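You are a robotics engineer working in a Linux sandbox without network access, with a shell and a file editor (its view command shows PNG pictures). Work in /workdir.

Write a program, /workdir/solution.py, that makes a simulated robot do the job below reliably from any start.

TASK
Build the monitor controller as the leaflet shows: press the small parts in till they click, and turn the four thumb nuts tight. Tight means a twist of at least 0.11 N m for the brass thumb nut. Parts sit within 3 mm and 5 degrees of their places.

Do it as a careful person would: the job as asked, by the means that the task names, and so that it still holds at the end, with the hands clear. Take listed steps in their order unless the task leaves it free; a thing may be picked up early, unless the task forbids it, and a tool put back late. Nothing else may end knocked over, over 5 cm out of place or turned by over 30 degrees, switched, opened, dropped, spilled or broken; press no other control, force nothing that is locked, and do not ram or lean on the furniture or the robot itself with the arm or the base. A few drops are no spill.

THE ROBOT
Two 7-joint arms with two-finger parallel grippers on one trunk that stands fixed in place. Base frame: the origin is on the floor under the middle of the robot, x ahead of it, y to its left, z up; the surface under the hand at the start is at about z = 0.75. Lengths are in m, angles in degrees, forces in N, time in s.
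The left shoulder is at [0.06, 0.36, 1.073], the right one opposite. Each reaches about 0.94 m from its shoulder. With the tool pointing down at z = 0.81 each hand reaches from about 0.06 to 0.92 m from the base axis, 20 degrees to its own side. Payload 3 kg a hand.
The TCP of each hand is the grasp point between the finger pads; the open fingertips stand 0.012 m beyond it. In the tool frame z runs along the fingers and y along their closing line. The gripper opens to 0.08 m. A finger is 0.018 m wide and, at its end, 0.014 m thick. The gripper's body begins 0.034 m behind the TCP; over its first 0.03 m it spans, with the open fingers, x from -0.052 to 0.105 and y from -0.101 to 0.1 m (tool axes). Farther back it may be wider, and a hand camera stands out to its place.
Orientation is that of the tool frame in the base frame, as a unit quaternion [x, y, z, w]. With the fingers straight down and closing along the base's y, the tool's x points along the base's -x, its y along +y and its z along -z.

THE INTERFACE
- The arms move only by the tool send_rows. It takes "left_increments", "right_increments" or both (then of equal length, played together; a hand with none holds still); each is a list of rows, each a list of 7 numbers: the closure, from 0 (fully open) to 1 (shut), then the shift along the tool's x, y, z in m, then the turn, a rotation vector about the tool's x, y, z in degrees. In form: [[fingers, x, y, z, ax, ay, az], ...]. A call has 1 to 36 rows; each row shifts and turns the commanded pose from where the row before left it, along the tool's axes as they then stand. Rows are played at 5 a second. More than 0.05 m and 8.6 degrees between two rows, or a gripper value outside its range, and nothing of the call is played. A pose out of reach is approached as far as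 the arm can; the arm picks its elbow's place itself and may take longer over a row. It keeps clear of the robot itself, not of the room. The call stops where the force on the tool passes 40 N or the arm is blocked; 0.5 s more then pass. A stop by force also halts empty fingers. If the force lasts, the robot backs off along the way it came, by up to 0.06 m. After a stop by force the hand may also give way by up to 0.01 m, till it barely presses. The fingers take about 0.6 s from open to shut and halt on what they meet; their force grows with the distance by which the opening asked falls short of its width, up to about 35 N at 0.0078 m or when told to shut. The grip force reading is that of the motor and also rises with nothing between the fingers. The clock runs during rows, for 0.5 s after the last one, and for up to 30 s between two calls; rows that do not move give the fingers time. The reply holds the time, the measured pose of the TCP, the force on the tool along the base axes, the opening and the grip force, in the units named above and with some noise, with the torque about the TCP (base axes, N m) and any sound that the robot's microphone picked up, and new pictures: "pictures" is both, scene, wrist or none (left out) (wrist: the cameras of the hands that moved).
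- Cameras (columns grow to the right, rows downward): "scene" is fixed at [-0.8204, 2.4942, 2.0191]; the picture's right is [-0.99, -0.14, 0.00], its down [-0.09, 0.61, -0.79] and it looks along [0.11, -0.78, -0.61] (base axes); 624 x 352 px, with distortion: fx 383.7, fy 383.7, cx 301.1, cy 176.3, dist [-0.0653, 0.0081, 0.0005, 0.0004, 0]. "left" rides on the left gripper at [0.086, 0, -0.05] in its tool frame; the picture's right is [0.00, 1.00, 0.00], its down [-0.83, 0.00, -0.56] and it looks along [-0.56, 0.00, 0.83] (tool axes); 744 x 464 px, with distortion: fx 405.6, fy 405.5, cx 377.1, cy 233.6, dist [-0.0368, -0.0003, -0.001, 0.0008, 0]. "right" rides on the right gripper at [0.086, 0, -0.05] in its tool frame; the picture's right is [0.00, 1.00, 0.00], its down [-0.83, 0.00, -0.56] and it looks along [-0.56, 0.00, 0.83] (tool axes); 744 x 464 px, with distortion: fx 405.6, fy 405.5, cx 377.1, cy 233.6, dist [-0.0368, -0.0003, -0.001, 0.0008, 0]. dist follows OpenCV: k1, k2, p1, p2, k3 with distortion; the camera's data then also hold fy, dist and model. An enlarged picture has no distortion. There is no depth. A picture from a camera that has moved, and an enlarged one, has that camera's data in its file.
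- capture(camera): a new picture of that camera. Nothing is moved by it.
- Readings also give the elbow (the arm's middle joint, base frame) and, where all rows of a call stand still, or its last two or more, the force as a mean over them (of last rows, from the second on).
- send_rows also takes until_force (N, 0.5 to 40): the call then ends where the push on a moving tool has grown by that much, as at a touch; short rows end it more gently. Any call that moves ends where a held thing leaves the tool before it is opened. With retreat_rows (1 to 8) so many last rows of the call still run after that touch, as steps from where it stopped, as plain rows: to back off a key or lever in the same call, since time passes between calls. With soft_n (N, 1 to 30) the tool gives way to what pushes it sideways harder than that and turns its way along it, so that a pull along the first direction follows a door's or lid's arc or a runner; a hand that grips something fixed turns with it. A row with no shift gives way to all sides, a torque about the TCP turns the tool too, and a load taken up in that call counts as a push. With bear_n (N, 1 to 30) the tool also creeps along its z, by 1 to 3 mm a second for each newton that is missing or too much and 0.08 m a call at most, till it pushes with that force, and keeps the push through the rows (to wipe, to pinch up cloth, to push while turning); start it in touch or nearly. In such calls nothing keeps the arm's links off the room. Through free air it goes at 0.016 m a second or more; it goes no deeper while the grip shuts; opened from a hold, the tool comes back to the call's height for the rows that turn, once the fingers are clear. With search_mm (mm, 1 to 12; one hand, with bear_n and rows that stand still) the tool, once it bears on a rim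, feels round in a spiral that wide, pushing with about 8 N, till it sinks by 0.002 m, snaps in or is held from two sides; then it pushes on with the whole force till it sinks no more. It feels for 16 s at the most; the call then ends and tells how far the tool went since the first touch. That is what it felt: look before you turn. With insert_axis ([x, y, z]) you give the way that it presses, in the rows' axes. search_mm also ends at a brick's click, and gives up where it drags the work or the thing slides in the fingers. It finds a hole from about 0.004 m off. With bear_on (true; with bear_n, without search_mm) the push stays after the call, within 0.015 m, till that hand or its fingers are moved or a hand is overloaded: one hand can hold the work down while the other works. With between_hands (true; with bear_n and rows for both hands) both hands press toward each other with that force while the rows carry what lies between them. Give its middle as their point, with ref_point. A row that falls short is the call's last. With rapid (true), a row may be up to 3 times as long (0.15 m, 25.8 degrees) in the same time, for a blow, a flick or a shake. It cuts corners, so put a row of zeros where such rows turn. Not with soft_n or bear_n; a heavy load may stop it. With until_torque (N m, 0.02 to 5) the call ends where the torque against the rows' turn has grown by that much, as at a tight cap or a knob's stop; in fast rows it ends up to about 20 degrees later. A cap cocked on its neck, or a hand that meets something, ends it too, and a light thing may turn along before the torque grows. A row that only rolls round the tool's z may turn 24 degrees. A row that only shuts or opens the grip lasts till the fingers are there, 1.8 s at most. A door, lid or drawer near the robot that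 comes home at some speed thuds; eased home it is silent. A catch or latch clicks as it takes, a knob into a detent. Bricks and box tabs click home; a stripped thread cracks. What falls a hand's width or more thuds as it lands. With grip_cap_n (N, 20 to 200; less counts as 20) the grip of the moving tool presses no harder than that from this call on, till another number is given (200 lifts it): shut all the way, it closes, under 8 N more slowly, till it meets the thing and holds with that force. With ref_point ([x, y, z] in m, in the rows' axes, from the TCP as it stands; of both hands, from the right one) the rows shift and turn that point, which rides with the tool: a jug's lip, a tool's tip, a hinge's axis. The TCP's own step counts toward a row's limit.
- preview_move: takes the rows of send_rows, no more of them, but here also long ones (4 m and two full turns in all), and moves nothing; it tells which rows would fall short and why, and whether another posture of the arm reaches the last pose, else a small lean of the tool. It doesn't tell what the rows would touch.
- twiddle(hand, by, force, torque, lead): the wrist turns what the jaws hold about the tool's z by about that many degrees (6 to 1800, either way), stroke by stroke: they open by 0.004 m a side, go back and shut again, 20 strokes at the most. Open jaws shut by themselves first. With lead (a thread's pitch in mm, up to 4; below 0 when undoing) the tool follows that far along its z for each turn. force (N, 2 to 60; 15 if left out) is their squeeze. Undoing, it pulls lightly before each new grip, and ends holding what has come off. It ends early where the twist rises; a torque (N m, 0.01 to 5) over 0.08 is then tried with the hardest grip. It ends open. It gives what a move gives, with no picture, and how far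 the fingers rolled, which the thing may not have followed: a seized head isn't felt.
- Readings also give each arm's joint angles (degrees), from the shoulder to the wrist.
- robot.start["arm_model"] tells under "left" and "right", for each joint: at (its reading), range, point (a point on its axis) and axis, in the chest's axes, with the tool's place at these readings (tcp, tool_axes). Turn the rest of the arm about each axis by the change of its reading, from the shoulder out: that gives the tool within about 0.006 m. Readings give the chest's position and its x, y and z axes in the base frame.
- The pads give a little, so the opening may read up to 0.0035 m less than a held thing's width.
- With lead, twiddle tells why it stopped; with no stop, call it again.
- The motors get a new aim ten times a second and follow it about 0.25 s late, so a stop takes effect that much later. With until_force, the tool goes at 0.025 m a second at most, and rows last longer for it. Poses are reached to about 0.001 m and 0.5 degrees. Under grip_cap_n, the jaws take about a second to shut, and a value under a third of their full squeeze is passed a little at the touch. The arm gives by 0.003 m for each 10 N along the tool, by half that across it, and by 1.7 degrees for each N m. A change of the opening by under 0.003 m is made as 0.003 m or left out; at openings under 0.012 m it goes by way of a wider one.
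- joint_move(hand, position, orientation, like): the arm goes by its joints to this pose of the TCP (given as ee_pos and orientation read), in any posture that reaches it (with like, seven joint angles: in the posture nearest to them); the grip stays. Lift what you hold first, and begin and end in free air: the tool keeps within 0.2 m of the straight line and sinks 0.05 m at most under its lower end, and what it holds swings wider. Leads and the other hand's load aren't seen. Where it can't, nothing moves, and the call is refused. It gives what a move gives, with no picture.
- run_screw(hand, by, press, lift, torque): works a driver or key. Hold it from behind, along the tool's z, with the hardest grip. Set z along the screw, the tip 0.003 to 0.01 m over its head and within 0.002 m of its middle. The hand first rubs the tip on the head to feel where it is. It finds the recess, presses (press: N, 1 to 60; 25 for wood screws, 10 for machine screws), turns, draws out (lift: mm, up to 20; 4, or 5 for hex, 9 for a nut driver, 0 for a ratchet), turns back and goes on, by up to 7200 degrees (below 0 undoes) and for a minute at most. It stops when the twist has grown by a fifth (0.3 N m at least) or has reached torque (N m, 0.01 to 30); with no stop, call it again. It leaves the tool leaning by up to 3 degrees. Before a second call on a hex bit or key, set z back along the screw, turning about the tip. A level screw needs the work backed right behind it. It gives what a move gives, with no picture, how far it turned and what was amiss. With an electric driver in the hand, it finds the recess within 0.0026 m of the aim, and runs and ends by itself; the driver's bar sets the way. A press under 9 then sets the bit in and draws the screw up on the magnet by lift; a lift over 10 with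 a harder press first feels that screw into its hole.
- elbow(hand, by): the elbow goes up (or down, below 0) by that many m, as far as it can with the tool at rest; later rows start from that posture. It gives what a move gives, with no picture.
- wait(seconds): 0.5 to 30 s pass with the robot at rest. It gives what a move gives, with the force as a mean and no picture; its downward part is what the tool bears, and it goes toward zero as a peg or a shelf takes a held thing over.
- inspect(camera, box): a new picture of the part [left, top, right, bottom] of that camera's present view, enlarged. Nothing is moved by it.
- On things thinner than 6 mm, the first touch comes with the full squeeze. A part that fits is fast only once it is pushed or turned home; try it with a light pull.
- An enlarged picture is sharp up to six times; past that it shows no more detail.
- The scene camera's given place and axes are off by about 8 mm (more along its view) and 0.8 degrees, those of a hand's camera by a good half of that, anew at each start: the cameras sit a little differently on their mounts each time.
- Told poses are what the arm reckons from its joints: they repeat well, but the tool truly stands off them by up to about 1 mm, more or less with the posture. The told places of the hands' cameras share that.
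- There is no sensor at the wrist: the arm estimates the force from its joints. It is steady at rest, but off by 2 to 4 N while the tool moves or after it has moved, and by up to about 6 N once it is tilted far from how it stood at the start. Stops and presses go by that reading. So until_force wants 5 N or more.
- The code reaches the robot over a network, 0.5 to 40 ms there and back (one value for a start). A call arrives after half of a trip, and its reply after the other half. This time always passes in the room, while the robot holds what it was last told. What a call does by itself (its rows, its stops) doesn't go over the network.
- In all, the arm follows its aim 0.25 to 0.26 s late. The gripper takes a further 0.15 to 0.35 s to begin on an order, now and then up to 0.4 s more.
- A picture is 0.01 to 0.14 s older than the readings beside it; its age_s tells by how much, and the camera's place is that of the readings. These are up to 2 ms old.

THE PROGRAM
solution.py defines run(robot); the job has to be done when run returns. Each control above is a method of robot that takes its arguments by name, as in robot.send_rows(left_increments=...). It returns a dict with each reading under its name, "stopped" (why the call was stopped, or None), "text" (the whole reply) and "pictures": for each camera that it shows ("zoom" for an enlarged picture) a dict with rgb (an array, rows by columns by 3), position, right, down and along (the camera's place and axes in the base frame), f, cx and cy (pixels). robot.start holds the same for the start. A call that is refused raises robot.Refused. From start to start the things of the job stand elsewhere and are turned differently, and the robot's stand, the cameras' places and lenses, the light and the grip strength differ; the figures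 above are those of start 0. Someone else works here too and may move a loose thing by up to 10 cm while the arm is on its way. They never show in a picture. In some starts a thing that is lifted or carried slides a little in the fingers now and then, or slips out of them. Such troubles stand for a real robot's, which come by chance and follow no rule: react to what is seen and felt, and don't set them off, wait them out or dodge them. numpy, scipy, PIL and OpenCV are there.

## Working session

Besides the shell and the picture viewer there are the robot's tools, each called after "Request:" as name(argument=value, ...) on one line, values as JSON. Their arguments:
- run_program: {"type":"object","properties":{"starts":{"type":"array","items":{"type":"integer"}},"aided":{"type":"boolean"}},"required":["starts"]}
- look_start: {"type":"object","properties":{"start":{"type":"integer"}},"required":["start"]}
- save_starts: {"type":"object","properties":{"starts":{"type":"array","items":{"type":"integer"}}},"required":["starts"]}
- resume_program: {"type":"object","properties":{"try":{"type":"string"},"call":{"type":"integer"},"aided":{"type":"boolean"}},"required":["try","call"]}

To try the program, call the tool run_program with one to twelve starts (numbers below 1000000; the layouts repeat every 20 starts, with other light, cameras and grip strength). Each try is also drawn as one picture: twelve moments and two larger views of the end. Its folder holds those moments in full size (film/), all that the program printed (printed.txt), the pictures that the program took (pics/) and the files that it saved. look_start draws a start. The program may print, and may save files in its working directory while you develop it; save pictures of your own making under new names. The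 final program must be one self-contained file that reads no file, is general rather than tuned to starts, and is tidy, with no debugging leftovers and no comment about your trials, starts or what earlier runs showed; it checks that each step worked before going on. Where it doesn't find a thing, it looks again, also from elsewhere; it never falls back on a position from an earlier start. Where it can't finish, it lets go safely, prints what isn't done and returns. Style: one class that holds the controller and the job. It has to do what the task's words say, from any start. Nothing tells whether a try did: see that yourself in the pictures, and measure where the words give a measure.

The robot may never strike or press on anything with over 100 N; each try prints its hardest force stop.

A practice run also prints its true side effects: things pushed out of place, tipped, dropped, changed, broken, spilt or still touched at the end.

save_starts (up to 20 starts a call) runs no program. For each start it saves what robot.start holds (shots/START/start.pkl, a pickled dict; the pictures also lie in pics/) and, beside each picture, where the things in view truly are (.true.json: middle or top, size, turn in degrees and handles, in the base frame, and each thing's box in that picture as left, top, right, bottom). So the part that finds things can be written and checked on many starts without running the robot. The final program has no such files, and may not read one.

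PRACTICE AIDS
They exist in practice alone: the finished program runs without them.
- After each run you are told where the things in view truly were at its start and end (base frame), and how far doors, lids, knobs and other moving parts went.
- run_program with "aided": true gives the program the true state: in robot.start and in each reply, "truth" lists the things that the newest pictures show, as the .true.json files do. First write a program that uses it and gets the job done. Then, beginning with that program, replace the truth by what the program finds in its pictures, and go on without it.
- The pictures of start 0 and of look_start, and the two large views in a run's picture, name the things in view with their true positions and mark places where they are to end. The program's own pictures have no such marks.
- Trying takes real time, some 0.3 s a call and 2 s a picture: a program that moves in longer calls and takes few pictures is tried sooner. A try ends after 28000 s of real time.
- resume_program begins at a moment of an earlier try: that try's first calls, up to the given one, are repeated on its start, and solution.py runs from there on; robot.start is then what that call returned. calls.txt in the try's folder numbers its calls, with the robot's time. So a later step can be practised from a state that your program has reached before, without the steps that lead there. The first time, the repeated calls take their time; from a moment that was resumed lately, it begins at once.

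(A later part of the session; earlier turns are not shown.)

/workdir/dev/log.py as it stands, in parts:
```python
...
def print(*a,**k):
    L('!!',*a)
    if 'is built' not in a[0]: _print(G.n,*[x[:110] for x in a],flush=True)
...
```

View /workdir/tmp/v.png

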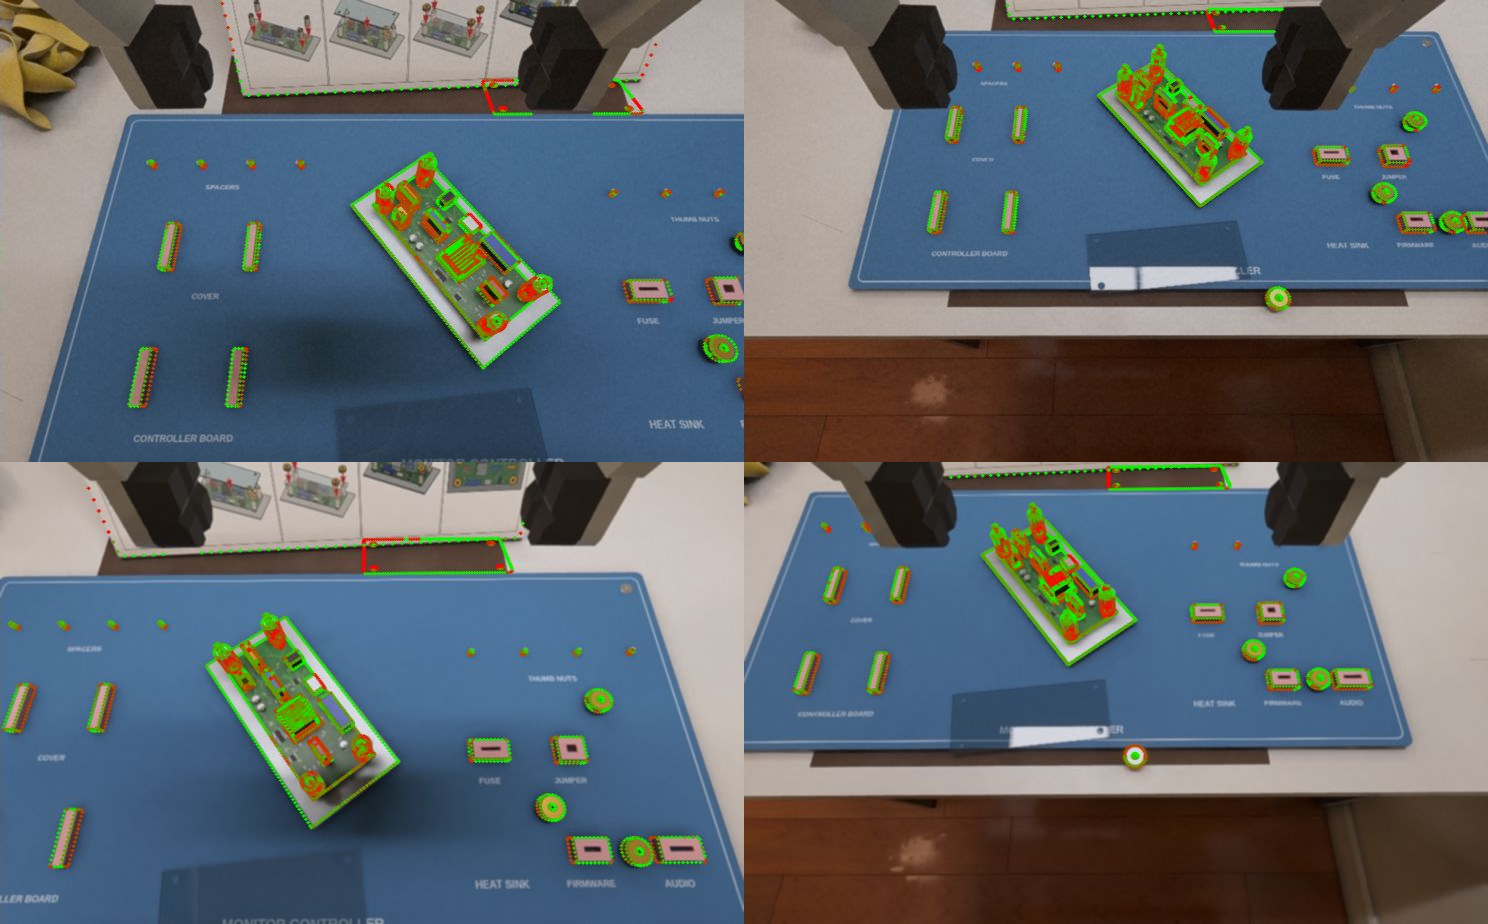

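```bash
cd /workdir && python3 - <<'EOF'
import cv2,numpy as np
a=cv2.imread('runs/045_start2/o0614_sight_work_base.jpg'); print(a.shape)
cv2.imwrite('tmp/v.png',cv2.resize(a,None,fx=.75,fy=.75,interpolation=cv2.INTER_AREA))
EOF
F='s/stock [0-9]* s ([^)]*)/stock/'; grep -n "stock" runs/045_start1/log.txt | sed "$F" | cut -c1-400 | head -6; sed -n '/===== heat sink/,/===== blue/p' runs/045_start1/log.txt | grep -v stock | cut -c1-200 | head -8;  sed -n '/===== red/,/223 !!/p' runs/045_start1/log.txt | cut -c1-200; sed -n '/===== fuse/,/===== jumper/p' runs/045_start1/log.txt | grep "study\|!!" | cut -c1-200
```

```text
(462, 2232, 3)
1:  33 stock board[553, 200, 768] cover[825, -55, 759] nut[656, -244, 763] nut[578, -146, 763] nut[510, -186, 763] blue module[759, -206, 760] red module[636, -136, 760] spacer[771, 116, 771] spacer[810, 376, 764] spacer[766, 443, 764] nut[479, -21, 759] spacer[595, 13, 763] fuse[499, -130, 760] jumper[803, 456, 761]
21: 111 stock cover[821, -75, 767] nut[656, -244, 763] nut[578, -146, 763] red module[636, -136, 760] blue module[758, -206, 760] nut[510, -186, 763] spacer[770, 116, 771] heat sink[493, 49, 765] spacer[639, 116, 771] spacer[767, 444, 764] fuse[498, -130, 760] spacer[810, 376, 764] nut[479, -20, 759] jumper[769, -127, 761]
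60: 252 stock cover[822, -64, 763] nut[656, -245, 763] spacer[638, 118, 771] spacer[769, 119, 771] nut[578, -147, 763] spacer[766, 444, 764] spacer[810, 376, 764] red module[695, -163, 760] nut[510, -186, 763] jumper[770, -127, 761] nut[479, -22, 759] fuse[675, 569, 801]
90: 382 stock cover[814, -79, 776] nut[656, -245, 763] nut[578, -146, 763] spacer[639, 118, 771] spacer[770, 119, 771] spacer[767, 444, 764] spacer[810, 376, 764] nut[510, -186, 763] jumper[770, -127, 761] nut[479, -21, 759] fuse[688, 609, 751]
94: 418 stock cover[825, -63, 762] nut[656, -245, 763] spacer[639, 117, 768] nut[510, -186, 764] spacer[766, 444, 764] nut[479, -21, 759] spacer[770, 118, 770] spacer[810, 376, 764] jumper[772, -126, 758] fuse[446, 361, 759] nut[578, -146, 763]
98: 456 stock cover[419, 415, 759] nut[656, -245, 763] nut[577, -146, 763] nut[510, -187, 763] spacer[771, 118, 768] fuse[498, -131, 760] spacer[639, 118, 771] spacer[767, 444, 764] spacer[810, 377, 764] nut[479, -21, 759] jumper[769, -127, 761]
  81 ===== heat sink 2 sim 126.6 real 334
  81 !! Trouble with the heat sink: no heat sink is to be seen
 111 ===== heat sink 2 sim 162.2 real 490
 121 study heat sink 0.58 (492.3,50.5,757.9 y-7.9 t0.3) moved [-0.3, 0.1, 0.8] [0.0, -0.1, 0.2] truth[-0.3, -1.5, -0.3] y172.0 t0
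 121 take heat sink left (492,50,777 y-98 lean0) cost 1.1 touch 72 room 8
 127 take heat sink 0.47 (492.3,50.9,757.8 y-8.1 t0.3) moved [0.0, 0.3, -0.1] [0.0, 0.0, -0.2] truth[-0.3, -1.8, -0.2] y172.0 t0
 130   held 21.1 of 21.8 miss [0.1, 0.0, 0.2]
 132 sight_load heat sink 0.52 (492.1,50.7,782.3 y172.0 t0.6) moved [0.0, 0.0, 0.2] [-0.1, 0.1, 0.1] truth[-0.1, -1.6, -0.7] y172.0 t0
 207 ===== red module 4 sim 326.0 real 631
 218 study red module 0.68 (646.1,-141.2,759.9 y58.4 t91.0) moved [0.1, 0.0, -0.2] [-0.4, -0.7, -0.2] truth[-0.9, 0.5, 0.2] y-121.0 t90
 218 take red module right (634,-140,770 y58 lean1) cost 2.5 touch 18 room 1.6
 223 take red module 0.04 (646.1,-141.2,760.3 y58.4 t91.0) moved [0.0, -0.0, -0.0] [-0.0, 0.0, -0.0] truth[58.1, -25.4, -0.3] y-122.0 t90
 223 !! Trouble with the red module: the red module has moved
 252 ===== red module 4 sim 385.6 real 759
 260 study red module 0.69 (704.6,-167.6,759.9 y58.0 t90.6) moved [0.1, 0.0, -0.1] [-0.3, -0.4, -0.2] truth[-0.4, 0.9, 0.1] y-122.0 t90
 260 take red module right (691,-159,770 y148 lean1) cost 1.2 touch 45 room 2.5
 269 take red module 0.73 (703.9,-167.5,760.3 y57.9 t90.7) moved [-0.7, 0.1, 0.1] [-0.0, -0.1, -0.1] truth[0.2, 0.7, -0.3] y-122.0 t90
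 272   held 14.8 of 15.8 miss [-0.7, 0.0, 0.4]
 274 sight_load red module 0.55 (703.4,-167.3,784.4 y57.7 t90.9) moved [-0.1, 0.1, -0.2] [0.0, -0.1, -0.1] truth[0.8, 0.5, -0.3] y-122.0 t90
 279 feel set_down touch left [0.2, 0.0, 1.4] F [0.3, -0.7, 0.3] 
 281 set down (520,49,798 y90 lean0)
 292 study red module 0.65 (519.2,34.2,759.9 y0.3 t90.4) moved [0.0, -0.0, -0.0] [-0.2, 0.1, -0.1] truth[-0.2, -1.0, 0.1] y180.0 t90
 292 take red module right (519,38,770 y90 lean0) cost 6.8 touch 30 room 2.4
 301 take red module 0.78 (519.5,32.9,760.1 y0.1 t90.5) moved [0.3, -1.3, -0.1] [-0.1, 0.0, -0.2] truth[-0.5, 0.3, -0.1] y180.0 t90
 304   held 14.8 of 15.8 miss [-0.9, 0.0, 0.6]
 306 sight_load red module 0.7 (519.5,32.9,784.5 y0.1 t91.0) moved [-0.4, 0.1, -0.2] [0.1, 0.4, 0.0] truth[-0.5, -0.7, 0.6] y180.0 t90
 312 sight_load red module 0.41 (518.3,44.2,886.7 y0.2 t52.1) moved [-0.0, 0.0, -0.0] [0.0, -0.1, 0.1] truth[-1.1, -0.7, -0.4] y180.0 t52
 312 sight_load red module 0.41 (518.3,44.1,886.7 y0.1 t52.1) moved [0.0, 0.0, -0.0] [0.0, -0.1, 0.1] truth[-1.1, -0.7, -0.4] y180.0 t52
 319 hand_over red module 0.58 (517.7,44.5,885.6 y0.5 t51.9) moved [-0.5, 0.5, -0.9] [0.3, 0.1, 0.1] truth[-0.5, -1.0, 0.6] y180.0 t52
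 325 insert left width 5.1
 331 sight_load red module 0.49 (605.3,54.4,831.4 y19.9 t0.5) moved [-0.5, 0.0, -0.2] [-0.3, 0.4, -0.0] truth[-1.2, -1.2, -0.2] y-160.0 t1
 332 sight_work board 0.52 (674.9,6.6,770.9 y20.3 t1.3) moved [1.4, 2.3, 0.0] [-0.0, 0.0, 0.6] truth[-2.8, -0.6, 2.7] y20.0 t0
 335 sight_load red module 0.57 (628.9,-5.5,785.7 y20.4 t0.7) moved [-0.0, -0.0, 0.1] [-0.0, 0.3, -0.0] truth[-0.8, -1.4, 0.5] y-160.0 t1
 336 sight_work board 0.52 (675.2,6.9,770.9 y20.2 t1.3) moved [0.2, 0.3, 0.0] [-0.0, 0.0, -0.1] truth[-3.0, -0.9, 2.7] y20.0 t0
 338 feel insert touch left [0.3, 0.5, 11.2] F [1.0, -1.2, 0.4] h 9.1
 339 push 32 0 [0.4, -0.5, 2.6] (630,-5,806 y20 lean3) h 8.8
 340 heard snap
 340 push 32 3.5 [1.6, -1.0, 2.9] (629,-4,800 y20 lean2) h 2.4
 341   in (629,-4,800 y20 lean2) True
 342 ===== fuse 5 sim 541.5 real 884
 353 study fuse 0.1 (677.7,581.6,752.9 y-33.3 t90.0) moved [0.0, 0.0, 0.0] [-0.0, 0.0, 0.0] truth[-174.5, -702.8, 7.1] y-53.0 t87
 353 !! Trouble with the fuse: the fuse isn't where it was seen
 382 stock 94 s (674.2,4.8,755.6 y19.7 t0.4) cover[814, -79, 776] nut[656, -245, 763] nut[578, -146, 763] spacer[639, 118, 771] spacer[770, 119, 771] spacer[767, 444, 764] spacer[810, 376, 764] nut[51
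 382 ===== fuse 5 sim 587.8 real 1011
 391 study fuse 0.12 (685.6,600.4,752.9 y-179.7 t90.2) moved [0.0, -0.0, -0.0] [-0.2, -0.1, 0.0] truth[-187.5, -738.8, 7.1] y-53.0 t87
 391 !! Trouble with the fuse: the fuse isn't where it was seen
 418 stock 72 s (673.1,4.6,758.5 y19.8 t0.0) cover[825, -63, 762] nut[656, -245, 763] spacer[639, 117, 768] nut[510, -186, 764] spacer[766, 444, 764] nut[479, -21, 759] spacer[770, 118, 770] spacer[81
 418 ===== fuse 5 sim 660.9 real 1127
 429 study fuse 0.11 (439.2,361.7,753.1 y90.5 t90.2) moved [-0.1, -0.2, 0.1] [0.1, 0.2, 0.1] truth[49.5, -490.8, 7.0] y-53.0 t87
 429 !! Trouble with the fuse: the fuse isn't where it was seen
 456 stock 73 s (672.6,4.4,756.5 y19.7 t0.2) cover[419, 415, 759] nut[656, -245, 763] nut[577, -146, 763] nut[510, -187, 763] spacer[771, 118, 768] fuse[498, -131, 760] spacer[639, 118, 771] spacer[76
 456 ===== fuse 5 sim 734.0 real 1249
 462 study fuse 0.71 (507.0,-124.2,758.1 y-52.6 t86.9) moved [-0.0, -0.0, 0.0] [0.0, 0.0, 0.0] truth[-1.6, 0.8, 1.4] y-53.0 t87
 462 take fuse left (506,-125,770 y-143 lean3) cost 10.4 touch 12 room 2.7
 472 take fuse 0.65 (506.6,-122.6,759.0 y-52.5 t87.0) moved [-0.4, 1.5, -0.1] [0.0, -0.1, 0.1] truth[-1.2, -0.7, 0.5] y-53.0 t87
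 475   held 17.9 of 18.9 miss [0.2, 0.0, 0.0]
 477 sight_load fuse 0.48 (506.7,-123.4,783.6 y127.7 t87.8) moved [-0.2, 0.0, -0.1] [-0.2, 0.8, 0.2] truth[-0.3, -0.9, 1.0] y-52.0 t87
 482 sight_load fuse 0.47 (519.0,43.8,886.2 y179.9 t51.9) moved [-0.0, 0.0, -0.0] [-0.1, -0.0, 0.1] truth[-0.3, -0.2, 0.1] y1.0 t52
 489 hand_over fuse 0.57 (519.1,43.4,886.7 y-179.7 t52.0) moved [0.1, -0.3, 0.4] [0.2, -0.2, 0.3] truth[-0.4, 0.2, -0.5] y1.0 t52
 495 insert right width 5.1
 502 sight_load fuse 0.32 (743.1,-33.8,831.4 y19.4 t1.2) moved [-0.0, 0.1, 0.2] [-0.1, 1.2, 0.2] truth[-0.2, 0.7, -0.8] y20.0 t1
 502 sight_load fuse 0.33 (743.7,-33.5,831.0 y19.4 t1.2) moved [-0.7, 0.2, 0.6] [-0.3, 1.3, 0.2] truth[-0.9, 0.4, -0.3] y20.0 t1
 503 sight_work board 0.53 (673.5,5.4,773.1 y19.6 t0.2) moved [0.9, 0.9, 0.0] [0.0, -0.0, -0.0] truth[-1.5, 0.6, 0.5] y20.0 t0
 506 sight_load fuse 0.32 (722.6,28.4,789.6 y19.7 t0.3) moved [-0.1, -0.0, 0.1] [-0.0, 0.1, 0.1] truth[-0.7, 0.6, 0.1] y20.0 t1
 506 sight_load fuse 0.32 (723.0,28.5,789.3 y19.6 t0.1) moved [-0.5, -0.0, 0.3] [-0.1, -0.0, 0.2] truth[-1.0, 0.5, 0.3] y20.0 t1
 507 sight_work board 0.56 (674.0,5.6,773.1 y19.8 t0.2) moved [0.5, 0.3, 0.0] [0.0, -0.0, 0.2] truth[-2.0, 0.3, 0.5] y20.0 t0
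 509 feel insert touch left [0.3, 0.4, 8.3] F [-0.5, 1.3, 1.6] h 6.3
 510 heard snap
 510 push 32 0 [-3.9, -3.1, 29.8] (717,26,797 y20 lean2) h -0.7
 511   in (718,26,797 y20 lean2) True
 512 ===== jumper 6 sim 840.4 real 1346
 519 study jumper 0.72 (767.7,-115.4,763.2 y11.6 t96.3) moved [-0.0, 0.0, 0.0] [0.5, 0.1, 0.2] truth[-0.9, 1.0, -1.0] y12.0 t96
 519 take jumper right (769,-122,772 y-78 lean6) cost 10.6 touch 35 room 3.2
 527 take jumper 0.73 (767.9,-115.6,762.6 y11.5 t96.3) moved [0.2, -0.2, 0.0] [0.0, -0.0, -0.1] truth[-1.1, 1.2, -0.4] y12.0 t96
 530   held 10.0 of 10.5 miss [0.3, 0.0, -0.4]
 532 sight_load jumper 0.52 (768.1,-115.6,787.2 y-168.1 t96.6) moved [-0.1, 0.1, 0.0] [-0.1, 0.5, -0.0] truth[-0.3, 1.2, 0.1] y12.0 t96
 540 sight_load jumper 0.46 (519.9,43.7,887.9 y0.1 t52.1) moved [-0.1, -0.0, 0.1] [-0.1, 0.0, -0.1] truth[-0.7, -0.4, -0.6] y-179.0 t52
 547 hand_over jumper 0.57 (518.9,44.4,887.2 y0.9 t51.4) moved [-0.4, 0.7, -0.8] [0.9, 0.4, 0.3] truth[0.2, -1.0, 0.0] y-179.0 t52
 553 insert left width 5.3
 562 sight_load jumper 0.65 (684.4,99.7,832.4 y-160.2 t1.2) moved [0.0, -0.0, 0.1] [0.2, -0.8, -0.1] truth[-0.6, -0.8, 0.7] y20.0 t0
 563 sight_work board 0.57 (671.7,6.4,773.1 y19.9 t0.2) moved [-2.3, 0.8, -0.0] [0.0, -0.0, 0.0] truth[-0.7, -1.4, 0.5] y20.0 t0
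 566 sight_load jumper 0.6 (704.0,39.4,790.7 y-160.1 t0.3) moved [0.0, 0.0, 0.1] [0.1, 0.3, 0.0] truth[-0.9, -1.5, 0.4] y20.0 t1
 567 sight_work board 0.58 (671.5,6.4,773.1 y19.8 t0.2) moved [-0.2, -0.1, -0.0] [0.0, -0.0, -0.1] truth[-0.6, -1.4, 0.5] y20.0 t0
 569 heard snap
 569 feel insert free left [-0.2, -0.3, 2.5] F [-0.8, -0.7, 6.4] h 0.5
 570 push 32 0 [-1.0, 2.5, 2.2] (705,40,804 y-160 lean1) h 0.1
 571   in (704,40,805 y-160 lean1) True
 573 ===== spacer 7 sim 923.0 real 1432
 582 study spacer 0.6 (638.6,118.5,756.9 y5.2 t0.3) moved [0.0, 0.0, 0.0] [-0.0, -0.1, -0.1] truth[-0.5, -1.5, 0.1] y130.0 t0
 582 take spacer left (638,118,784 y-74 lean0) cost 4.4 touch 14 room 8
 587 take spacer 0.49 (638.4,118.7,756.7 y-88.9 t0.2) moved [-0.1, 0.2, -0.1] [-0.1, 0.0, -0.0] truth[-0.4, -1.7, 0.3] y130.0 t0
 590   held 10.9 of 12.1 miss [-0.5, 0.0, -0.2]
 592 sight_load spacer 0.37 (638.1,118.7,781.1 y-74.3 t0.4) moved [-0.1, 0.0, 0.0] [0.1, -0.2, 0.0] truth[-0.1, -0.8, 0.9] y129.0 t0
 592 insert left width 10.9
 596 sight_load spacer 0.49 (555.2,-40.2,846.6 y-85.2 t0.5) moved [-0.0, 0.0, 0.0] [-0.1, -0.1, -0.0] truth[-0.1, -0.9, 0.4] y119.0 t0
 597 sight_work base 0.67 (671.8,5.2,756.5 y19.6 t0.2) moved [0.3, -1.1, -0.0] [0.0, 0.0, -0.2] truth[0.1, -1.3, 0.5] y-160.0 t0
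 600 sight_load spacer 0.4 (619.7,-35.2,820.9 y-85.2 t0.9) moved [0.7, -0.0, 0.6] [-0.0, -0.6, 0.0] truth[-0.7, -2.0, 0.1] y118.0 t0
 601 sight_work base 0.64 (671.9,5.3,756.5 y19.6 t0.2) moved [0.1, 0.1, -0.0] [0.0, -0.0, -0.1] truth[0.1, -1.4, 0.5] y-160.0 t0
 603 feel insert touch left [0.7, -0.1, 38.7] F [0.6, -0.3, 2.5] h 36.7
 605 sight_load spacer 0.41 (620.7,-36.0,819.0 y-85.7 t1.0) moved [0.8, -0.0, 0.0] [-0.0, -0.6, 0.0] truth[-0.7, -2.2, -1.0] y117.0 t1
 606 sight_work base 0.59 (672.4,5.5,756.5 y19.6 t0.2) moved [0.5, 0.1, -0.0] [0.0, 0.0, 0.1] truth[-0.4, -1.6, 0.5] y-160.0 t0
 608 feel insert touch left [-0.1, 0.3, 33.4] F [0.3, -1.2, 0.0] h 31.4
 609 push 12 0 [4.5, -1.0, 0.8] (618,-35,808 y-85 lean1) h 7.2
 610 push 12 3.5 [2.7, -1.1, 0.6] (616,-33,802 y-85 lean1) h 1.1
 611   in (616,-33,802 y-85 lean1) False
 616 sight_work base 0.56 (668.8,5.3,756.5 y17.5 t0.2) moved [-3.6, -0.1, -0.0] [0.0, 0.0, -2.2] truth[0.2, -0.4, 0.5] y-163.0 t0
 617 confirm spacer 0.4 (615.8,-34.5,772.5 y17.5 t0.8) moved [0.6, 0.1, -0.8] [-0.3, 0.6, -0.0] truth[0.1, -0.6, 1.5] y118.0 t0
 617 ===== spacer 8 sim 976.1 real 1500
 625 study spacer 0.57 (769.0,119.4,757.4 y-5.3 t0.5) moved [-0.0, 0.1, 0.3] [0.1, -0.3, -0.1] truth[0.1, -2.3, -0.4] y-109.0 t0
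 625 take spacer left (769,119,784 y-64 lean0) cost 4.9 touch 14 room 8
 630 take spacer 0.53 (769.1,119.0,756.7 y-63.9 t0.3) moved [0.2, -0.4, -0.0] [-0.1, 0.1, -0.0] truth[-0.1, -2.0, 0.3] y-109.0 t0
 633   held 11.2 of 12.1 miss [-0.4, 0.0, 0.3]
 635 sight_load spacer 0.4 (768.8,118.6,781.8 y-64.0 t0.5) moved [0.0, -0.0, 0.1] [0.3, -0.4, 0.0] truth[0.3, -1.7, 0.2] y-109.0 t0
 635 insert left width 11.2
 638 sight_load spacer 0.43 (663.9,26.8,845.2 y-72.6 t0.1) moved [-0.1, 0.0, 0.1] [0.1, -0.1, 0.0] truth[0.1, -0.8, 0.8] y-118.0 t1
 639 sight_work base 0.66 (669.0,5.6,756.5 y17.3 t0.2) moved [0.2, 0.2, -0.0] [0.0, 0.0, -0.2] truth[-0.0, -0.7, 0.5] y-163.0 t0
 642 sight_load spacer 0.33 (602.4,8.3,820.0 y-72.6 t0.2) moved [-0.0, -0.0, 0.1] [0.0, 0.2, 0.0] truth[-0.3, -1.2, 0.0] y-118.0 t1
 642 sight_load spacer 0.34 (602.5,8.0,819.6 y-72.6 t0.6) moved [-0.4, 0.0, 0.4] [-0.0, 0.7, 0.0] truth[-0.5, -0.8, 0.4] y-118.0 t1
 643 sight_work base 0.67 (668.9,5.6,756.5 y17.2 t0.2) moved [-0.1, 0.1, -0.0] [0.0, 0.0, -0.1] truth[0.1, -0.7, 0.5] y-163.0 t0
 645 feel insert free left [0.8, 0.1, 2.3] F [-2.5, 1.3, 5.4] h 0.3
 646   in (603,9,802 y-73 lean0) False
 651 sight_work base 0.64 (669.0,5.7,756.5 y17.3 t0.2) moved [0.1, 0.0, 0.0] [0.0, -0.0, 0.1] truth[-0.0, -0.8, 0.5] y-163.0 t0
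 652 confirm spacer 0.45 (602.7,8.0,773.5 y17.4 t0.4) moved [0.3, 0.1, 0.4] [-0.2, -0.1, 0.0] truth[-0.7, -1.1, 0.5] y-118.0 t0
 652 ===== spacer 9 sim 1018.5 real 1545
 660 study spacer 0.5 (810.2,376.1,749.6 y5.9 t0.3) moved [0.0, -0.0, -0.0] [0.0, -0.1, -0.1] truth[-0.2, -1.1, 0.4] y125.0 t0
 660 take spacer left (810,376,777 y-50 lean0) cost 5.9 touch 14 room 8
 665 take spacer 0.38 (809.9,376.4,749.7 y-109.8 t0.4) moved [-0.3, 0.3, -0.1] [-0.0, -0.0, -0.0] truth[0.2, -1.4, 0.3] y125.0 t0
 668   held 11.4 of 12.1 miss [0.2, 0.0, -0.3]
 670 sight_load spacer 0.38 (810.0,376.0,774.3 y-49.8 t0.8) moved [0.0, 0.0, 0.1] [0.1, -0.1, 0.0] truth[0.1, -1.1, 0.7] y125.0 t0
 670 insert left width 11.4
 675 sight_load spacer 0.41 (674.1,-15.5,844.1 y-72.6 t0.1) moved [-0.1, 0.0, 0.0] [-0.0, 0.2, 0.0] truth[-0.2, -1.5, 0.9] y102.0 t1
 676 sight_work base 0.62 (669.0,5.4,756.5 y17.2 t0.2) moved [-0.0, -0.3, -0.0] [0.0, 0.0, -0.1] truth[0.0, -0.5, 0.5] y-163.0 t0
 679 sight_load spacer 0.43 (736.5,3.1,819.7 y-73.1 t0.3) moved [-0.0, 0.0, 0.1] [-0.0, 0.1, 0.0] truth[-0.5, -1.2, 0.3] y101.0 t0
 680 sight_work base 0.58 (669.0,5.6,756.5 y17.3 t0.2) moved [0.0, 0.2, -0.0] [0.0, 0.0, 0.0] truth[-0.0, -0.7, 0.5] y-163.0 t0
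 682 feel insert free left [0.5, -0.4, 2.1] F [-0.6, -0.8, 4.7] h 0.1
 683   in (736,3,798 y-73 lean0) False
 688 sight_work base 0.57 (669.0,5.6,756.5 y17.1 t0.2) moved [0.0, 0.0, -0.0] [0.0, -0.0, -0.2] truth[-0.0, -0.7, 0.5] y-163.0 t0
 689 confirm spacer 0.42 (736.0,3.2,773.5 y17.1 t0.3) moved [0.3, 0.1, 0.4] [-0.1, 0.0, 0.0] truth[0.0, -1.2, 0.5] y102.0 t0
 689 ===== spacer 10 sim 1064.9 real 1590
 697 study spacer 0.48 (766.0,444.1,750.1 y6.0 t0.3) moved [-0.1, 0.0, 0.3] [0.2, -0.2, -0.0] truth[1.1, -2.1, -0.1] y-54.0 t0
 697 take spacer left (766,444,781 y-32 lean0) cost 5.4 touch 12 room 8
 701 take spacer 0.46 (766.1,443.6,749.7 y-46.8 t0.2) moved [0.1, -0.5, -0.0] [-0.1, 0.0, -0.0] truth[1.0, -1.6, 0.3] y-54.0 t0
 704   held 10.7 of 12.1 miss [0.3, 0.0, 0.3]
 706 sight_load spacer 0.34 (765.5,444.1,774.2 y-31.4 t0.8) moved [0.1, 0.1, 0.1] [-0.1, -0.5, -0.0] truth[0.6, -1.2, 0.8] y-54.0 t0
 706 sight_load spacer 0.34 (765.9,443.9,773.8 y-31.4 t0.6) moved [-0.4, 0.1, 0.6] [-0.1, -0.3, 0.0] truth[0.2, -1.0, 1.2] y-54.0 t0
 706 insert left width 10.7
 712 sight_load spacer 0.49 (687.9,101.0,846.3 y-148.2 t0.3) moved [-0.1, -0.0, 0.0] [-0.1, 0.2, 0.0] truth[0.1, -1.1, 0.7] y-171.0 t1
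 713 sight_work base 0.64 (668.7,6.0,756.5 y17.3 t0.2) moved [-0.3, 0.4, 0.0] [-0.0, -0.0, 0.3] truth[0.3, -1.1, 0.5] y-163.0 t0
 716 sight_load spacer 0.53 (722.1,46.3,821.4 y-147.6 t0.1) moved [-0.0, -0.0, 0.0] [-0.0, 0.1, 0.0] truth[-0.1, -1.3, 0.6] y-170.0 t0
 717 sight_work base 0.56 (668.9,6.0,756.5 y17.3 t0.2) moved [0.2, 0.0, 0.0] [0.0, -0.0, -0.1] truth[0.1, -1.1, 0.5] y-163.0 t0
 719 feel insert free left [0.3, -0.2, 2.2] F [0.1, -1.1, 4.2] h 0.2
 720   in (723,45,805 y-148 lean0) False
 725 sight_work base 0.51 (669.2,6.2,756.5 y17.4 t0.2) moved [0.3, 0.2, 0.0] [0.0, -0.0, 0.1] truth[-0.2, -1.3, 0.5] y-163.0 t0
 726 confirm spacer 0.72 (722.4,46.2,773.5 y17.4 t0.6) moved [-0.2, 0.2, 0.5] [-0.2, 0.5, -0.0] truth[-0.5, -1.3, 0.5] y-170.0 t0
 726 ===== cover 11 sim 1111.5 real 1638
 734 study cover 0.27 (420.3,414.3,758.5 y90.7 t2.2) moved [0.1, -0.0, 0.1] [0.0, 0.0, -0.0] truth[245.6, -154.3, 7.0] y-90.0 t0
 734 !! Trouble with the cover: the cover isn't where it was seen
 762 stock 23 s (668.5,3.5,756.3 y16.9 t0.4) cover[418, -237, 793] nut[656, -244, 763] nut[578, -145, 763] nut[510, -186, 763] nut[479, -21, 759]
 762 ===== cover 11 sim 1152.9 real 1692
 768 study cover 0.22 (418.0,-237.4,791.6 y91.1 t8.7) moved [0.0, -0.0, 0.0] [-0.0, -0.0, 0.0] truth[248.0, 497.6, -26.1] y-90.0 t0
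 768 !! Trouble with the cover: the cover isn't where it was seen
 794 stock 27 s (668.3,3.4,756.8 y16.9 t0.4) cover[792, 610, 776] nut[657, -244, 763] nut[578, -146, 763] nut[510, -186, 763] nut[479, -20, 759]
 794 ===== cover 11 sim 1211.7 real 1750
 804 study cover 0.16 (792.2,609.7,774.4 y-4.0 t5.9) moved [-0.0, -0.0, 0.0] [0.0, -0.0, 0.0] truth[-126.1, -349.6, -8.9] y-90.0 t0
 804 !! Trouble with the cover: the cover isn't where it was seen
 830 stock 24 s (668.3,3.2,756.4 y16.9 t0.4) cover[765, 631, 759] nut[656, -244, 763] nut[578, -146, 763] nut[510, -186, 763] nut[479, -20, 759]
 830 ===== cover 11 sim 1278.3 real 1811
 839 study cover 0.34 (766.2,632.1,758.7 y0.4 t1.2) moved [0.2, -0.0, 0.1] [-0.0, 0.0, 0.0] truth[-100.2, -372.1, 6.8] y-90.0 t0
 839 !! Trouble with the cover: the cover isn't where it was seen
 865 stock 24 s (668.5,3.3,756.4 y16.9 t0.3) cover[821, -33, 766] nut[656, -244, 764] nut[578, -145, 764] nut[511, -186, 763] nut[479, -20, 759]
 865 ===== cover 11 sim 1343.1 real 1871
 871 study cover 0.46 (823.1,-32.8,762.8 y91.2 t17.3) moved [0.1, 0.0, -0.2] [0.0, -0.0, 0.0] truth[-157.5, 292.8, 2.8] y-90.0 t0
 871 !! Trouble with the cover: there is no way to grasp the cover
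 897 stock 25 s (668.4,3.6,755.4 y16.8 t0.6) cover[582, 600, 759] nut[656, -244, 763] nut[510, -186, 763] nut[479, -20, 759] nut[580, -145, 761]
 897 ===== cover 11 sim 1402.0 real 1931
 906 study cover 0.26 (581.8,598.7,758.1 y21.4 t0.1) moved [-0.0, -0.1, 0.0] [0.0, -0.0, -0.0] truth[84.2, -338.7, 7.4] y-90.0 t0
 906 !! Trouble with the cover: the cover isn't where it was seen
 932 stock 28 s (669.5,3.3,755.3 y17.0 t0.7) cover[825, -49, 763] nut[656, -245, 763] nut[578, -146, 763] nut[510, -186, 763] nut[480, -21, 759]
 932 ===== cover 11 sim 1467.2 real 1994
 939 study cover 0.54 (824.7,-48.5,761.7 y87.6 t18.6) moved [-0.0, 0.0, 0.0] [-0.0, 0.0, -0.0] truth[-159.2, 308.5, 3.9] y-90.0 t0
 939 !! Trouble with the cover: there is no way to grasp the cover
 966 stock 30 s (668.9,3.3,756.4 y16.9 t0.3) cover[811, -36, 778] nut[578, -146, 763] nut[657, -245, 763] nut[511, -186, 763] nut[479, -20, 759]
 966 ===== cover 11 sim 1532.6 real 2063
 977 study cover 0.33 (809.3,-36.4,776.0 y88.7 t23.1) moved [-0.1, 0.0, -0.0] [0.1, 0.0, -0.0] truth[-143.9, 296.3, -10.4] y-90.0 t0
 977 !! Trouble with the cover: the cover isn't where it was seen
 983 !! Not built in: cover, nut, nut, nut, nut
 983 END built 10 of 15 sim 1587.0 real 2094
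 353 study fuse 0.1 (677.7,581.6,752.9 y-33.3 t90.0) moved [0.0, 0.0, 0.0] [-0.0, 0.0, 0.0] truth[-174.5, -702.8, 7.1] y-53.0 t87
 353 !! Trouble with the fuse: the fuse isn't where it was seen
 391 study fuse 0.12 (685.6,600.4,752.9 y-179.7 t90.2) moved [0.0, -0.0, -0.0] [-0.2, -0.1, 0.0] truth[-187.5, -738.8, 7.1] y-53.0 t87
 391 !! Trouble with the fuse: the fuse isn't where it was seen
 429 study fuse 0.11 (439.2,361.7,753.1 y90.5 t90.2) moved [-0.1, -0.2, 0.1] [0.1, 0.2, 0.1] truth[49.5, -490.8, 7.0] y-53.0 t87
 429 !! Trouble with the fuse: the fuse isn't where it was seen
 462 study fuse 0.71 (507.0,-124.2,758.1 y-52.6 t86.9) moved [-0.0, -0.0, 0.0] [0.0, 0.0, 0.0] truth[-1.6, 0.8, 1.4] y-53.0 t87
```

View /workdir/tmp/v.png

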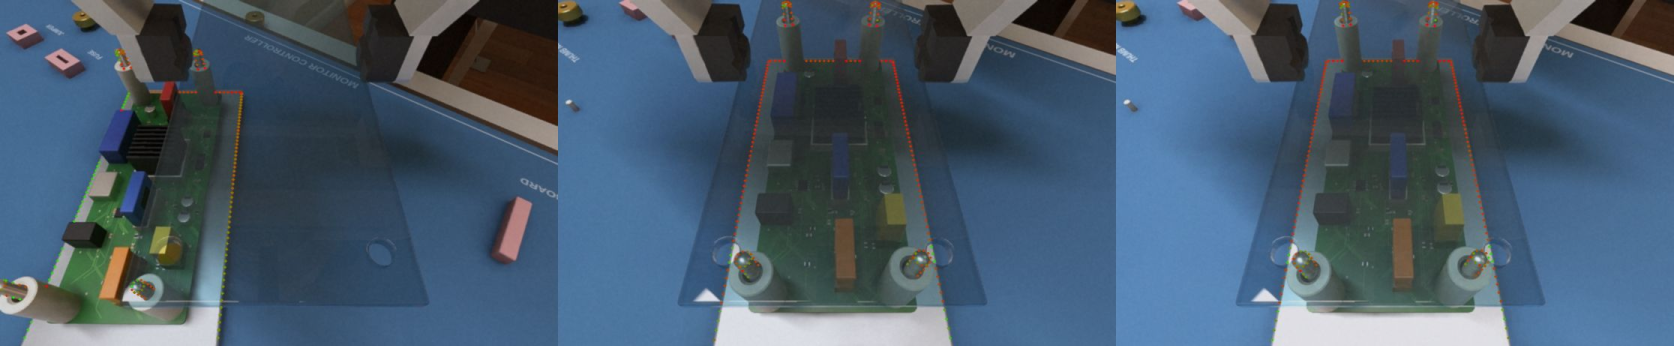

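```bash
cd /workdir && ls runs/045_start1/pics | sed -n '7,14p' | tr '\n' ' '; cat runs/045_start1/pics/$(ls runs/045_start1/pics | grep zoom.json | head -1) | head -c 700; echo; grep -c . runs/045_start1/calls.txt; du -sh runs; df -h /workdir | tail -1; nproc; free -g | head -2
for s in 4; do grep -A7 "139 !!\|===== heat" runs/045_start$s/log.txt | grep -v stock | cut -c1-170 | head -16; sed -n '/===== fuse/,$p' runs/045_start$s/log.txt | grep -v "stock\|doesn't get" | cut -c1-170 | head -30; done
```

```text
006_zoom.json 006_zoom.png 012_zoom.json 012_zoom.png 017_zoom.json 017_zoom.png 019_zoom.json 019_zoom.png {"position": [0.3349, 0.2002, 1.1661], "right": [0.0018, 1.0, 0.0015], "down": [0.9251, -0.0022, 0.3796], "along": [0.3796, 0.0007, -0.9251], "f": 383.0, "cx": 377.1, "cy": 231.6, "age_s": 0.119}
983
2.1G	runs
/dev/vda        252G  3.5G   78G   5% /
2
               total        used        free      shared  buff/cache   available
Mem:               3           0           3           0           0           3
 130 ===== heat sink 2 sim 218.5 real 530
 139 study heat sink 0.51 (868.4,-248.8,768.6 y176.1 t137.3) moved [-0.0, 0.0, 0.1] [0.0, -0.0, -0.1] truth[2.3, 2.0, 0.5] y3.0 t31
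 139 !! Trouble with the heat sink: there is no way to grasp the heat sink
 166 ===== heat sink 2 sim 272.7 real 668
 173 study heat sink 0.43 (862.1,-247.9,753.7 y2.9 t21.3) moved [0.0, 0.0, 0.0] [0.0, 0.1, -0.0] truth[-0.2, 0.8, 1.5] y3.0 t31
 173 take heat sink right (867,-248,772 y3 lean24) cost 1.5 touch 92 room 3.6
 177 take heat sink 0.39 (861.8,-248.0,754.0 y2.9 t21.3) moved [-0.4, -0.1, -0.0] [-0.0, -0.0, 0.0] truth[0.2, 1.0, 1.2] y3.0 t31
 180   held 21.9 of 21.8 miss [-0.3, 0.0, -0.2]
 182 sight_load heat sink 0.4 (863.9,-247.9,780.9 y-176.8 t21.5) moved [-2.0, -0.0, -1.0] [-0.4, 0.1, -0.3] truth[-0.9, 0.8, -0.7] y3.0 t31
 189 feel set_down touch left [-0.2, -0.2, 3.0] F [-2.3, -0.2, 1.0] 
 191 set down (555,28,792 y120 lean45)
 448 ===== fuse 5 sim 722.8 real 1205
 457 study fuse 0.67 (771.8,-132.3,759.3 y-98.4 t86.8) moved [-0.1, 0.0, 0.0] [0.2, 2.4, 0.1] truth[0.4, 0.9, 0.2] y-98.0 t87
 457 take fuse right (758,-130,771 y-8 lean3) cost 2.4 touch 21 room 2.7
 462 take fuse 0.65 (771.8,-132.2,759.1 y-98.3 t86.8) moved [-0.1, 0.1, -0.0] [0.0, -0.0, 0.0] truth[0.5, 0.9, 0.4] y-98.0 t87
 465   held 18.4 of 19.5 miss [0.4, 0.0, 0.0]
 467 sight_load fuse 0.66 (772.0,-132.0,784.3 y-98.7 t86.2) moved [-0.2, -0.0, 0.1] [-0.1, 0.7, 0.1] truth[0.2, 0.6, 0.1] y-99.0 t87
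 475 set down (567,-0,797 y75 lean1)
 488 study fuse 0.67 (571.4,14.7,759.5 y-15.0 t87.0) moved [-0.0, -0.1, 0.0] [-2.2, 0.6, -0.6] truth[0.0, 0.3, 0.0] y-15.0 t87
 488 take fuse right (568,1,771 y75 lean3) cost 1.6 touch 21 room 3.3
 497 take fuse 0.71 (571.5,14.1,759.1 y-15.0 t86.9) moved [0.2, -0.6, -0.1] [-0.0, 0.0, 0.1] truth[-0.1, 0.9, 0.4] y-15.0 t87
 500   held 18.4 of 19.5 miss [0.5, 0.0, 0.2]
 502 sight_load fuse 0.64 (571.2,14.3,783.9 y-14.5 t86.8) moved [-0.5, 0.1, -0.4] [0.3, -0.0, -0.3] truth[0.2, 0.7, 0.6] y-14.0 t89
 508 set down (567,-0,797 y75 lean0)
 519 study fuse 0.67 (570.8,14.0,759.0 y-14.3 t87.3) moved [0.2, -0.1, -0.3] [-2.2, 0.6, -0.5] truth[-0.5, 0.1, 0.5] y-14.0 t87
 519 take fuse right (567,0,771 y76 lean3) cost 1.6 touch 21 room 3.4
 529 take fuse 0.72 (570.8,13.8,759.1 y-14.2 t87.3) moved [0.1, -0.1, -0.1] [-0.0, 0.0, 0.1] truth[-0.5, 0.2, 0.4] y-14.0 t87
 532   held 18.4 of 19.5 miss [0.0, 0.0, -0.2]
 534 sight_load fuse 0.64 (570.7,14.5,783.8 y-14.6 t86.3) moved [-0.0, 0.0, 0.1] [0.0, 1.2, -0.0] truth[-0.4, 0.5, 0.6] y-14.0 t88
 538 feel set_down touch left [0.2, 0.6, 1.6] F [-2.1, 1.6, 0.6] 
 540 set down (567,-0,798 y75 lean1)
 551 study fuse 0.67 (571.1,14.8,759.4 y-15.0 t87.3) moved [0.0, -0.1, -0.1] [-2.0, 0.6, -0.7] truth[-0.7, 0.2, 0.1] y-15.0 t87
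 551 !! Trouble with the fuse: there is no way to grasp the fuse
 605 !! Not built in: fuse, jumper, spacer, spacer, spacer, spacer, cover, nut, nut, nut, nut
 605 END built 4 of 15 sim 934.2 real 1382
```

```bash
cd /workdir && grep -B4 "!! Trouble" runs/045_start6/log.txt | cut -c1-190;  grep -B3 -A1 "left the tool;" runs/045_start2/log.txt runs/045_start4/log.txt -h | grep -v "!!" | cut -c1-170; grep -h "ELBOW" runs/045_start*/log.txt | wc -l; grep -c "ELBOW" runs/045_start*/log.txt | tr '\n' ' '; grep -h "twiddle" runs/045_start[569]/log.txt | grep -v "720.0" | cut -c1-110 | awk 'NR%2==1{a=$0;next}{print substr(a,19,30), $0}' | cut -c1-130
```

```text
 642 ===== nut 14 sim 1119.8 real 1615
 651 study nut 0.75 (738.4,-117.0,757.9 y-16.4 t0.7) moved [-0.0, -0.0, 0.0] [0.1, 0.4, -0.3] truth[-0.4, -0.0, -0.7] y107.0 t0
 651 take nut right (739,-117,774 y59 lean1) cost 3.0 touch 24 room 6.6
 657 take nut 0.04 (738.3,-117.1,756.8 y88.9 t0.7) moved [-0.1, -0.1, -0.0] [0.0, 0.0, -0.0] truth[-31.4, 49.1, 1.4] y89.0 t50
 657 !! Trouble with the nut: the nut has moved
--
 695 study nut 0.56 (710.2,-72.5,761.1 y-115.9 t54.3) moved [0.2, -0.0, 0.0] [-2.7, -1.4, 0.5] truth[-0.7, 0.6, -0.4] y89.0 t50
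 695 take nut right (703,-61,771 y123 lean54) cost 5.5 touch 24 room 1.8
 701 take nut 0.6 (710.4,-72.6,761.3 y-147.2 t54.2) moved [0.1, -0.0, 0.0] [0.0, 0.0, -0.0] truth[-0.8, 0.6, -0.7] y89.0 t50
 703 feel take touch left [-1.1, 2.3, 1.8] F [-0.7, 1.4, -1.4] 
 703 !! Trouble with the nut: the fingers meet something on their way to the nut
 128 take blue module 0.62 (716.2,-189.8,760.2 y-24.4 t90.7) moved [-0.2, -0.0, -0.1] [-0.0, -0.0, 0.1] truth[0.3, 0.9, -0.2] y155.0 t90
 131   held 19.8 of 20.8 miss [0.3, 0.0, -0.4]
 133 sight_load blue module 0.66 (716.7,-190.0,784.3 y-24.4 t91.0) moved [0.1, 0.0, 0.2] [0.0, 0.1, 0.1] truth[-0.1, 1.2, 0.8] y155.0 t90
 135 STOP send_rows stopped in row 3 (right hand): the held thing left the tool; the commanded pose is now the measured one
 163 stock 84 s (661.6,5.9,756.7 y36.8 t0.2) cover[419, 389, 759] nut[668, -246, 763] spacer[749, 232, 771] nut[582, -190, 763] red module[612, -279, 760] spacer[593, 313
--
 481   held 11.0 of 12.1 miss [-0.1, 0.0, 0.2]
 483 sight_load spacer 0.6 (748.1,231.7,780.8 y-60.7 t0.4) moved [-0.1, 0.1, -0.0] [-0.0, -0.1, -0.0] truth[-0.0, 0.3, 0.2] y-90.0 t0
 483 insert left width 11.0
 485 STOP send_rows stopped in row 5 (left hand): the held thing left the tool; the commanded pose is now the measured one
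 514 stock 94 s (661.8,7.0,755.7 y36.6 t0.8) cover[667, 210, 766] spacer[722, 158, 771] nut[551, -247, 763] nut[668, -246, 763] spacer[593, 313, 771] nut[582, -190, 763] 
--
  58   held 57.5 of 57.7 miss [-0.1, 0.0, 1.5]
  60 sight_load board 0.62 (565.2,35.7,780.9 y-68.0 t0.4) moved [-0.3, -0.1, 0.2] [0.1, -0.0, -0.1] truth[-0.2, 0.3, 0.7] y-68.0 t0
  60 insert right width 57.5
  61 STOP send_rows stopped in row 4 (right hand): the held thing left the tool; the commanded pose is now the measured one
  89 stock 134 s (698.1,-55.6,757.0 y89.9 t0.1) board[563, 35, 764] cover[853, -185, 785] nut[641, -233, 763] nut[728, -339, 763] nut[828, -124, 763] nut[816, -324, 763] 
3
runs/045_start0/log.txt:0 runs/045_start1/log.txt:0 runs/045_start10/log.txt:0 runs/045_start2/log.txt:3 runs/045_start3/log.txt:0 runs/045_start4/log.txt:0 runs/045_start5/log.txt:0 runs/045_start6/log.txt:0 runs/045_start8/log.txt:0 runs/045_start9/log.txt:0 the twist at the wrist rose to  639 twiddle [595.1, 116.5, 821.3] ['fingers rolled: 17.0', 'strokes: 2'] [-0.06, 0.12, -0.1]
the twist at the wrist rose to  683 twiddle [627.6, 86.7, 822.5] ['fingers rolled: 2.0', 'strokes: 2'] [-0.18, 0.0, -0.28]
the twist at the wrist rose to  729 twiddle [508.7, 25.3, 820.9] ['fingers rolled: 17.0', 'strokes: 2'] [-0.27, 0.04, 0.01]
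the twist at the wrist rose to  769 twiddle [540.3, -5.9, 822.9] ['fingers rolled: 12.0', 'strokes: 2'] [-0.26, 0.26, -0.04]
the twist at the wrist rose to  589 twiddle [516.3, 162.4, 821.3] ['fingers rolled: 41.0', 'strokes: 2'] [-0.2, -0.04, 0.13]
the twist at the wrist rose to  637 twiddle [545.5, 195.9, 821.9] ['fingers rolled: 41.0', 'strokes: 2'] [0.2, -0.11, -0.14]
the twist at the wrist rose to  769 twiddle [597.8, 76.1, 824.5] ['fingers rolled: 17.0', 'strokes: 2'] [0.02, -0.13, 0.13]
the twist at the wrist rose to  811 twiddle [628.0, 102.6, 822.0] ['fingers rolled: 17.0', 'strokes: 2'] [0.1, 0.16, 0.0]
the twist at the wrist rose to  636 twiddle [683.8, 86.7, 821.4] ['fingers rolled: 18.0', 'strokes: 2'] [-0.41, 0.1, 0.03]
the twist at the wrist rose to  715 twiddle [727.6, 84.8, 821.7] ['fingers rolled: 2.0', 'strokes: 2'] [-0.46, -0.03, 0.07]
the twist at the wrist rose to  760 twiddle [669.5, -35.9, 821.3] ['fingers rolled: 17.0', 'strokes: 2'] [-0.2, 0.02, 0.09]
the twist at the wrist rose to  800 twiddle [713.0, -39.9, 820.6] ['fingers rolled: 2.0', 'strokes: 2'] [-0.26, -0.21, 0.12]
```

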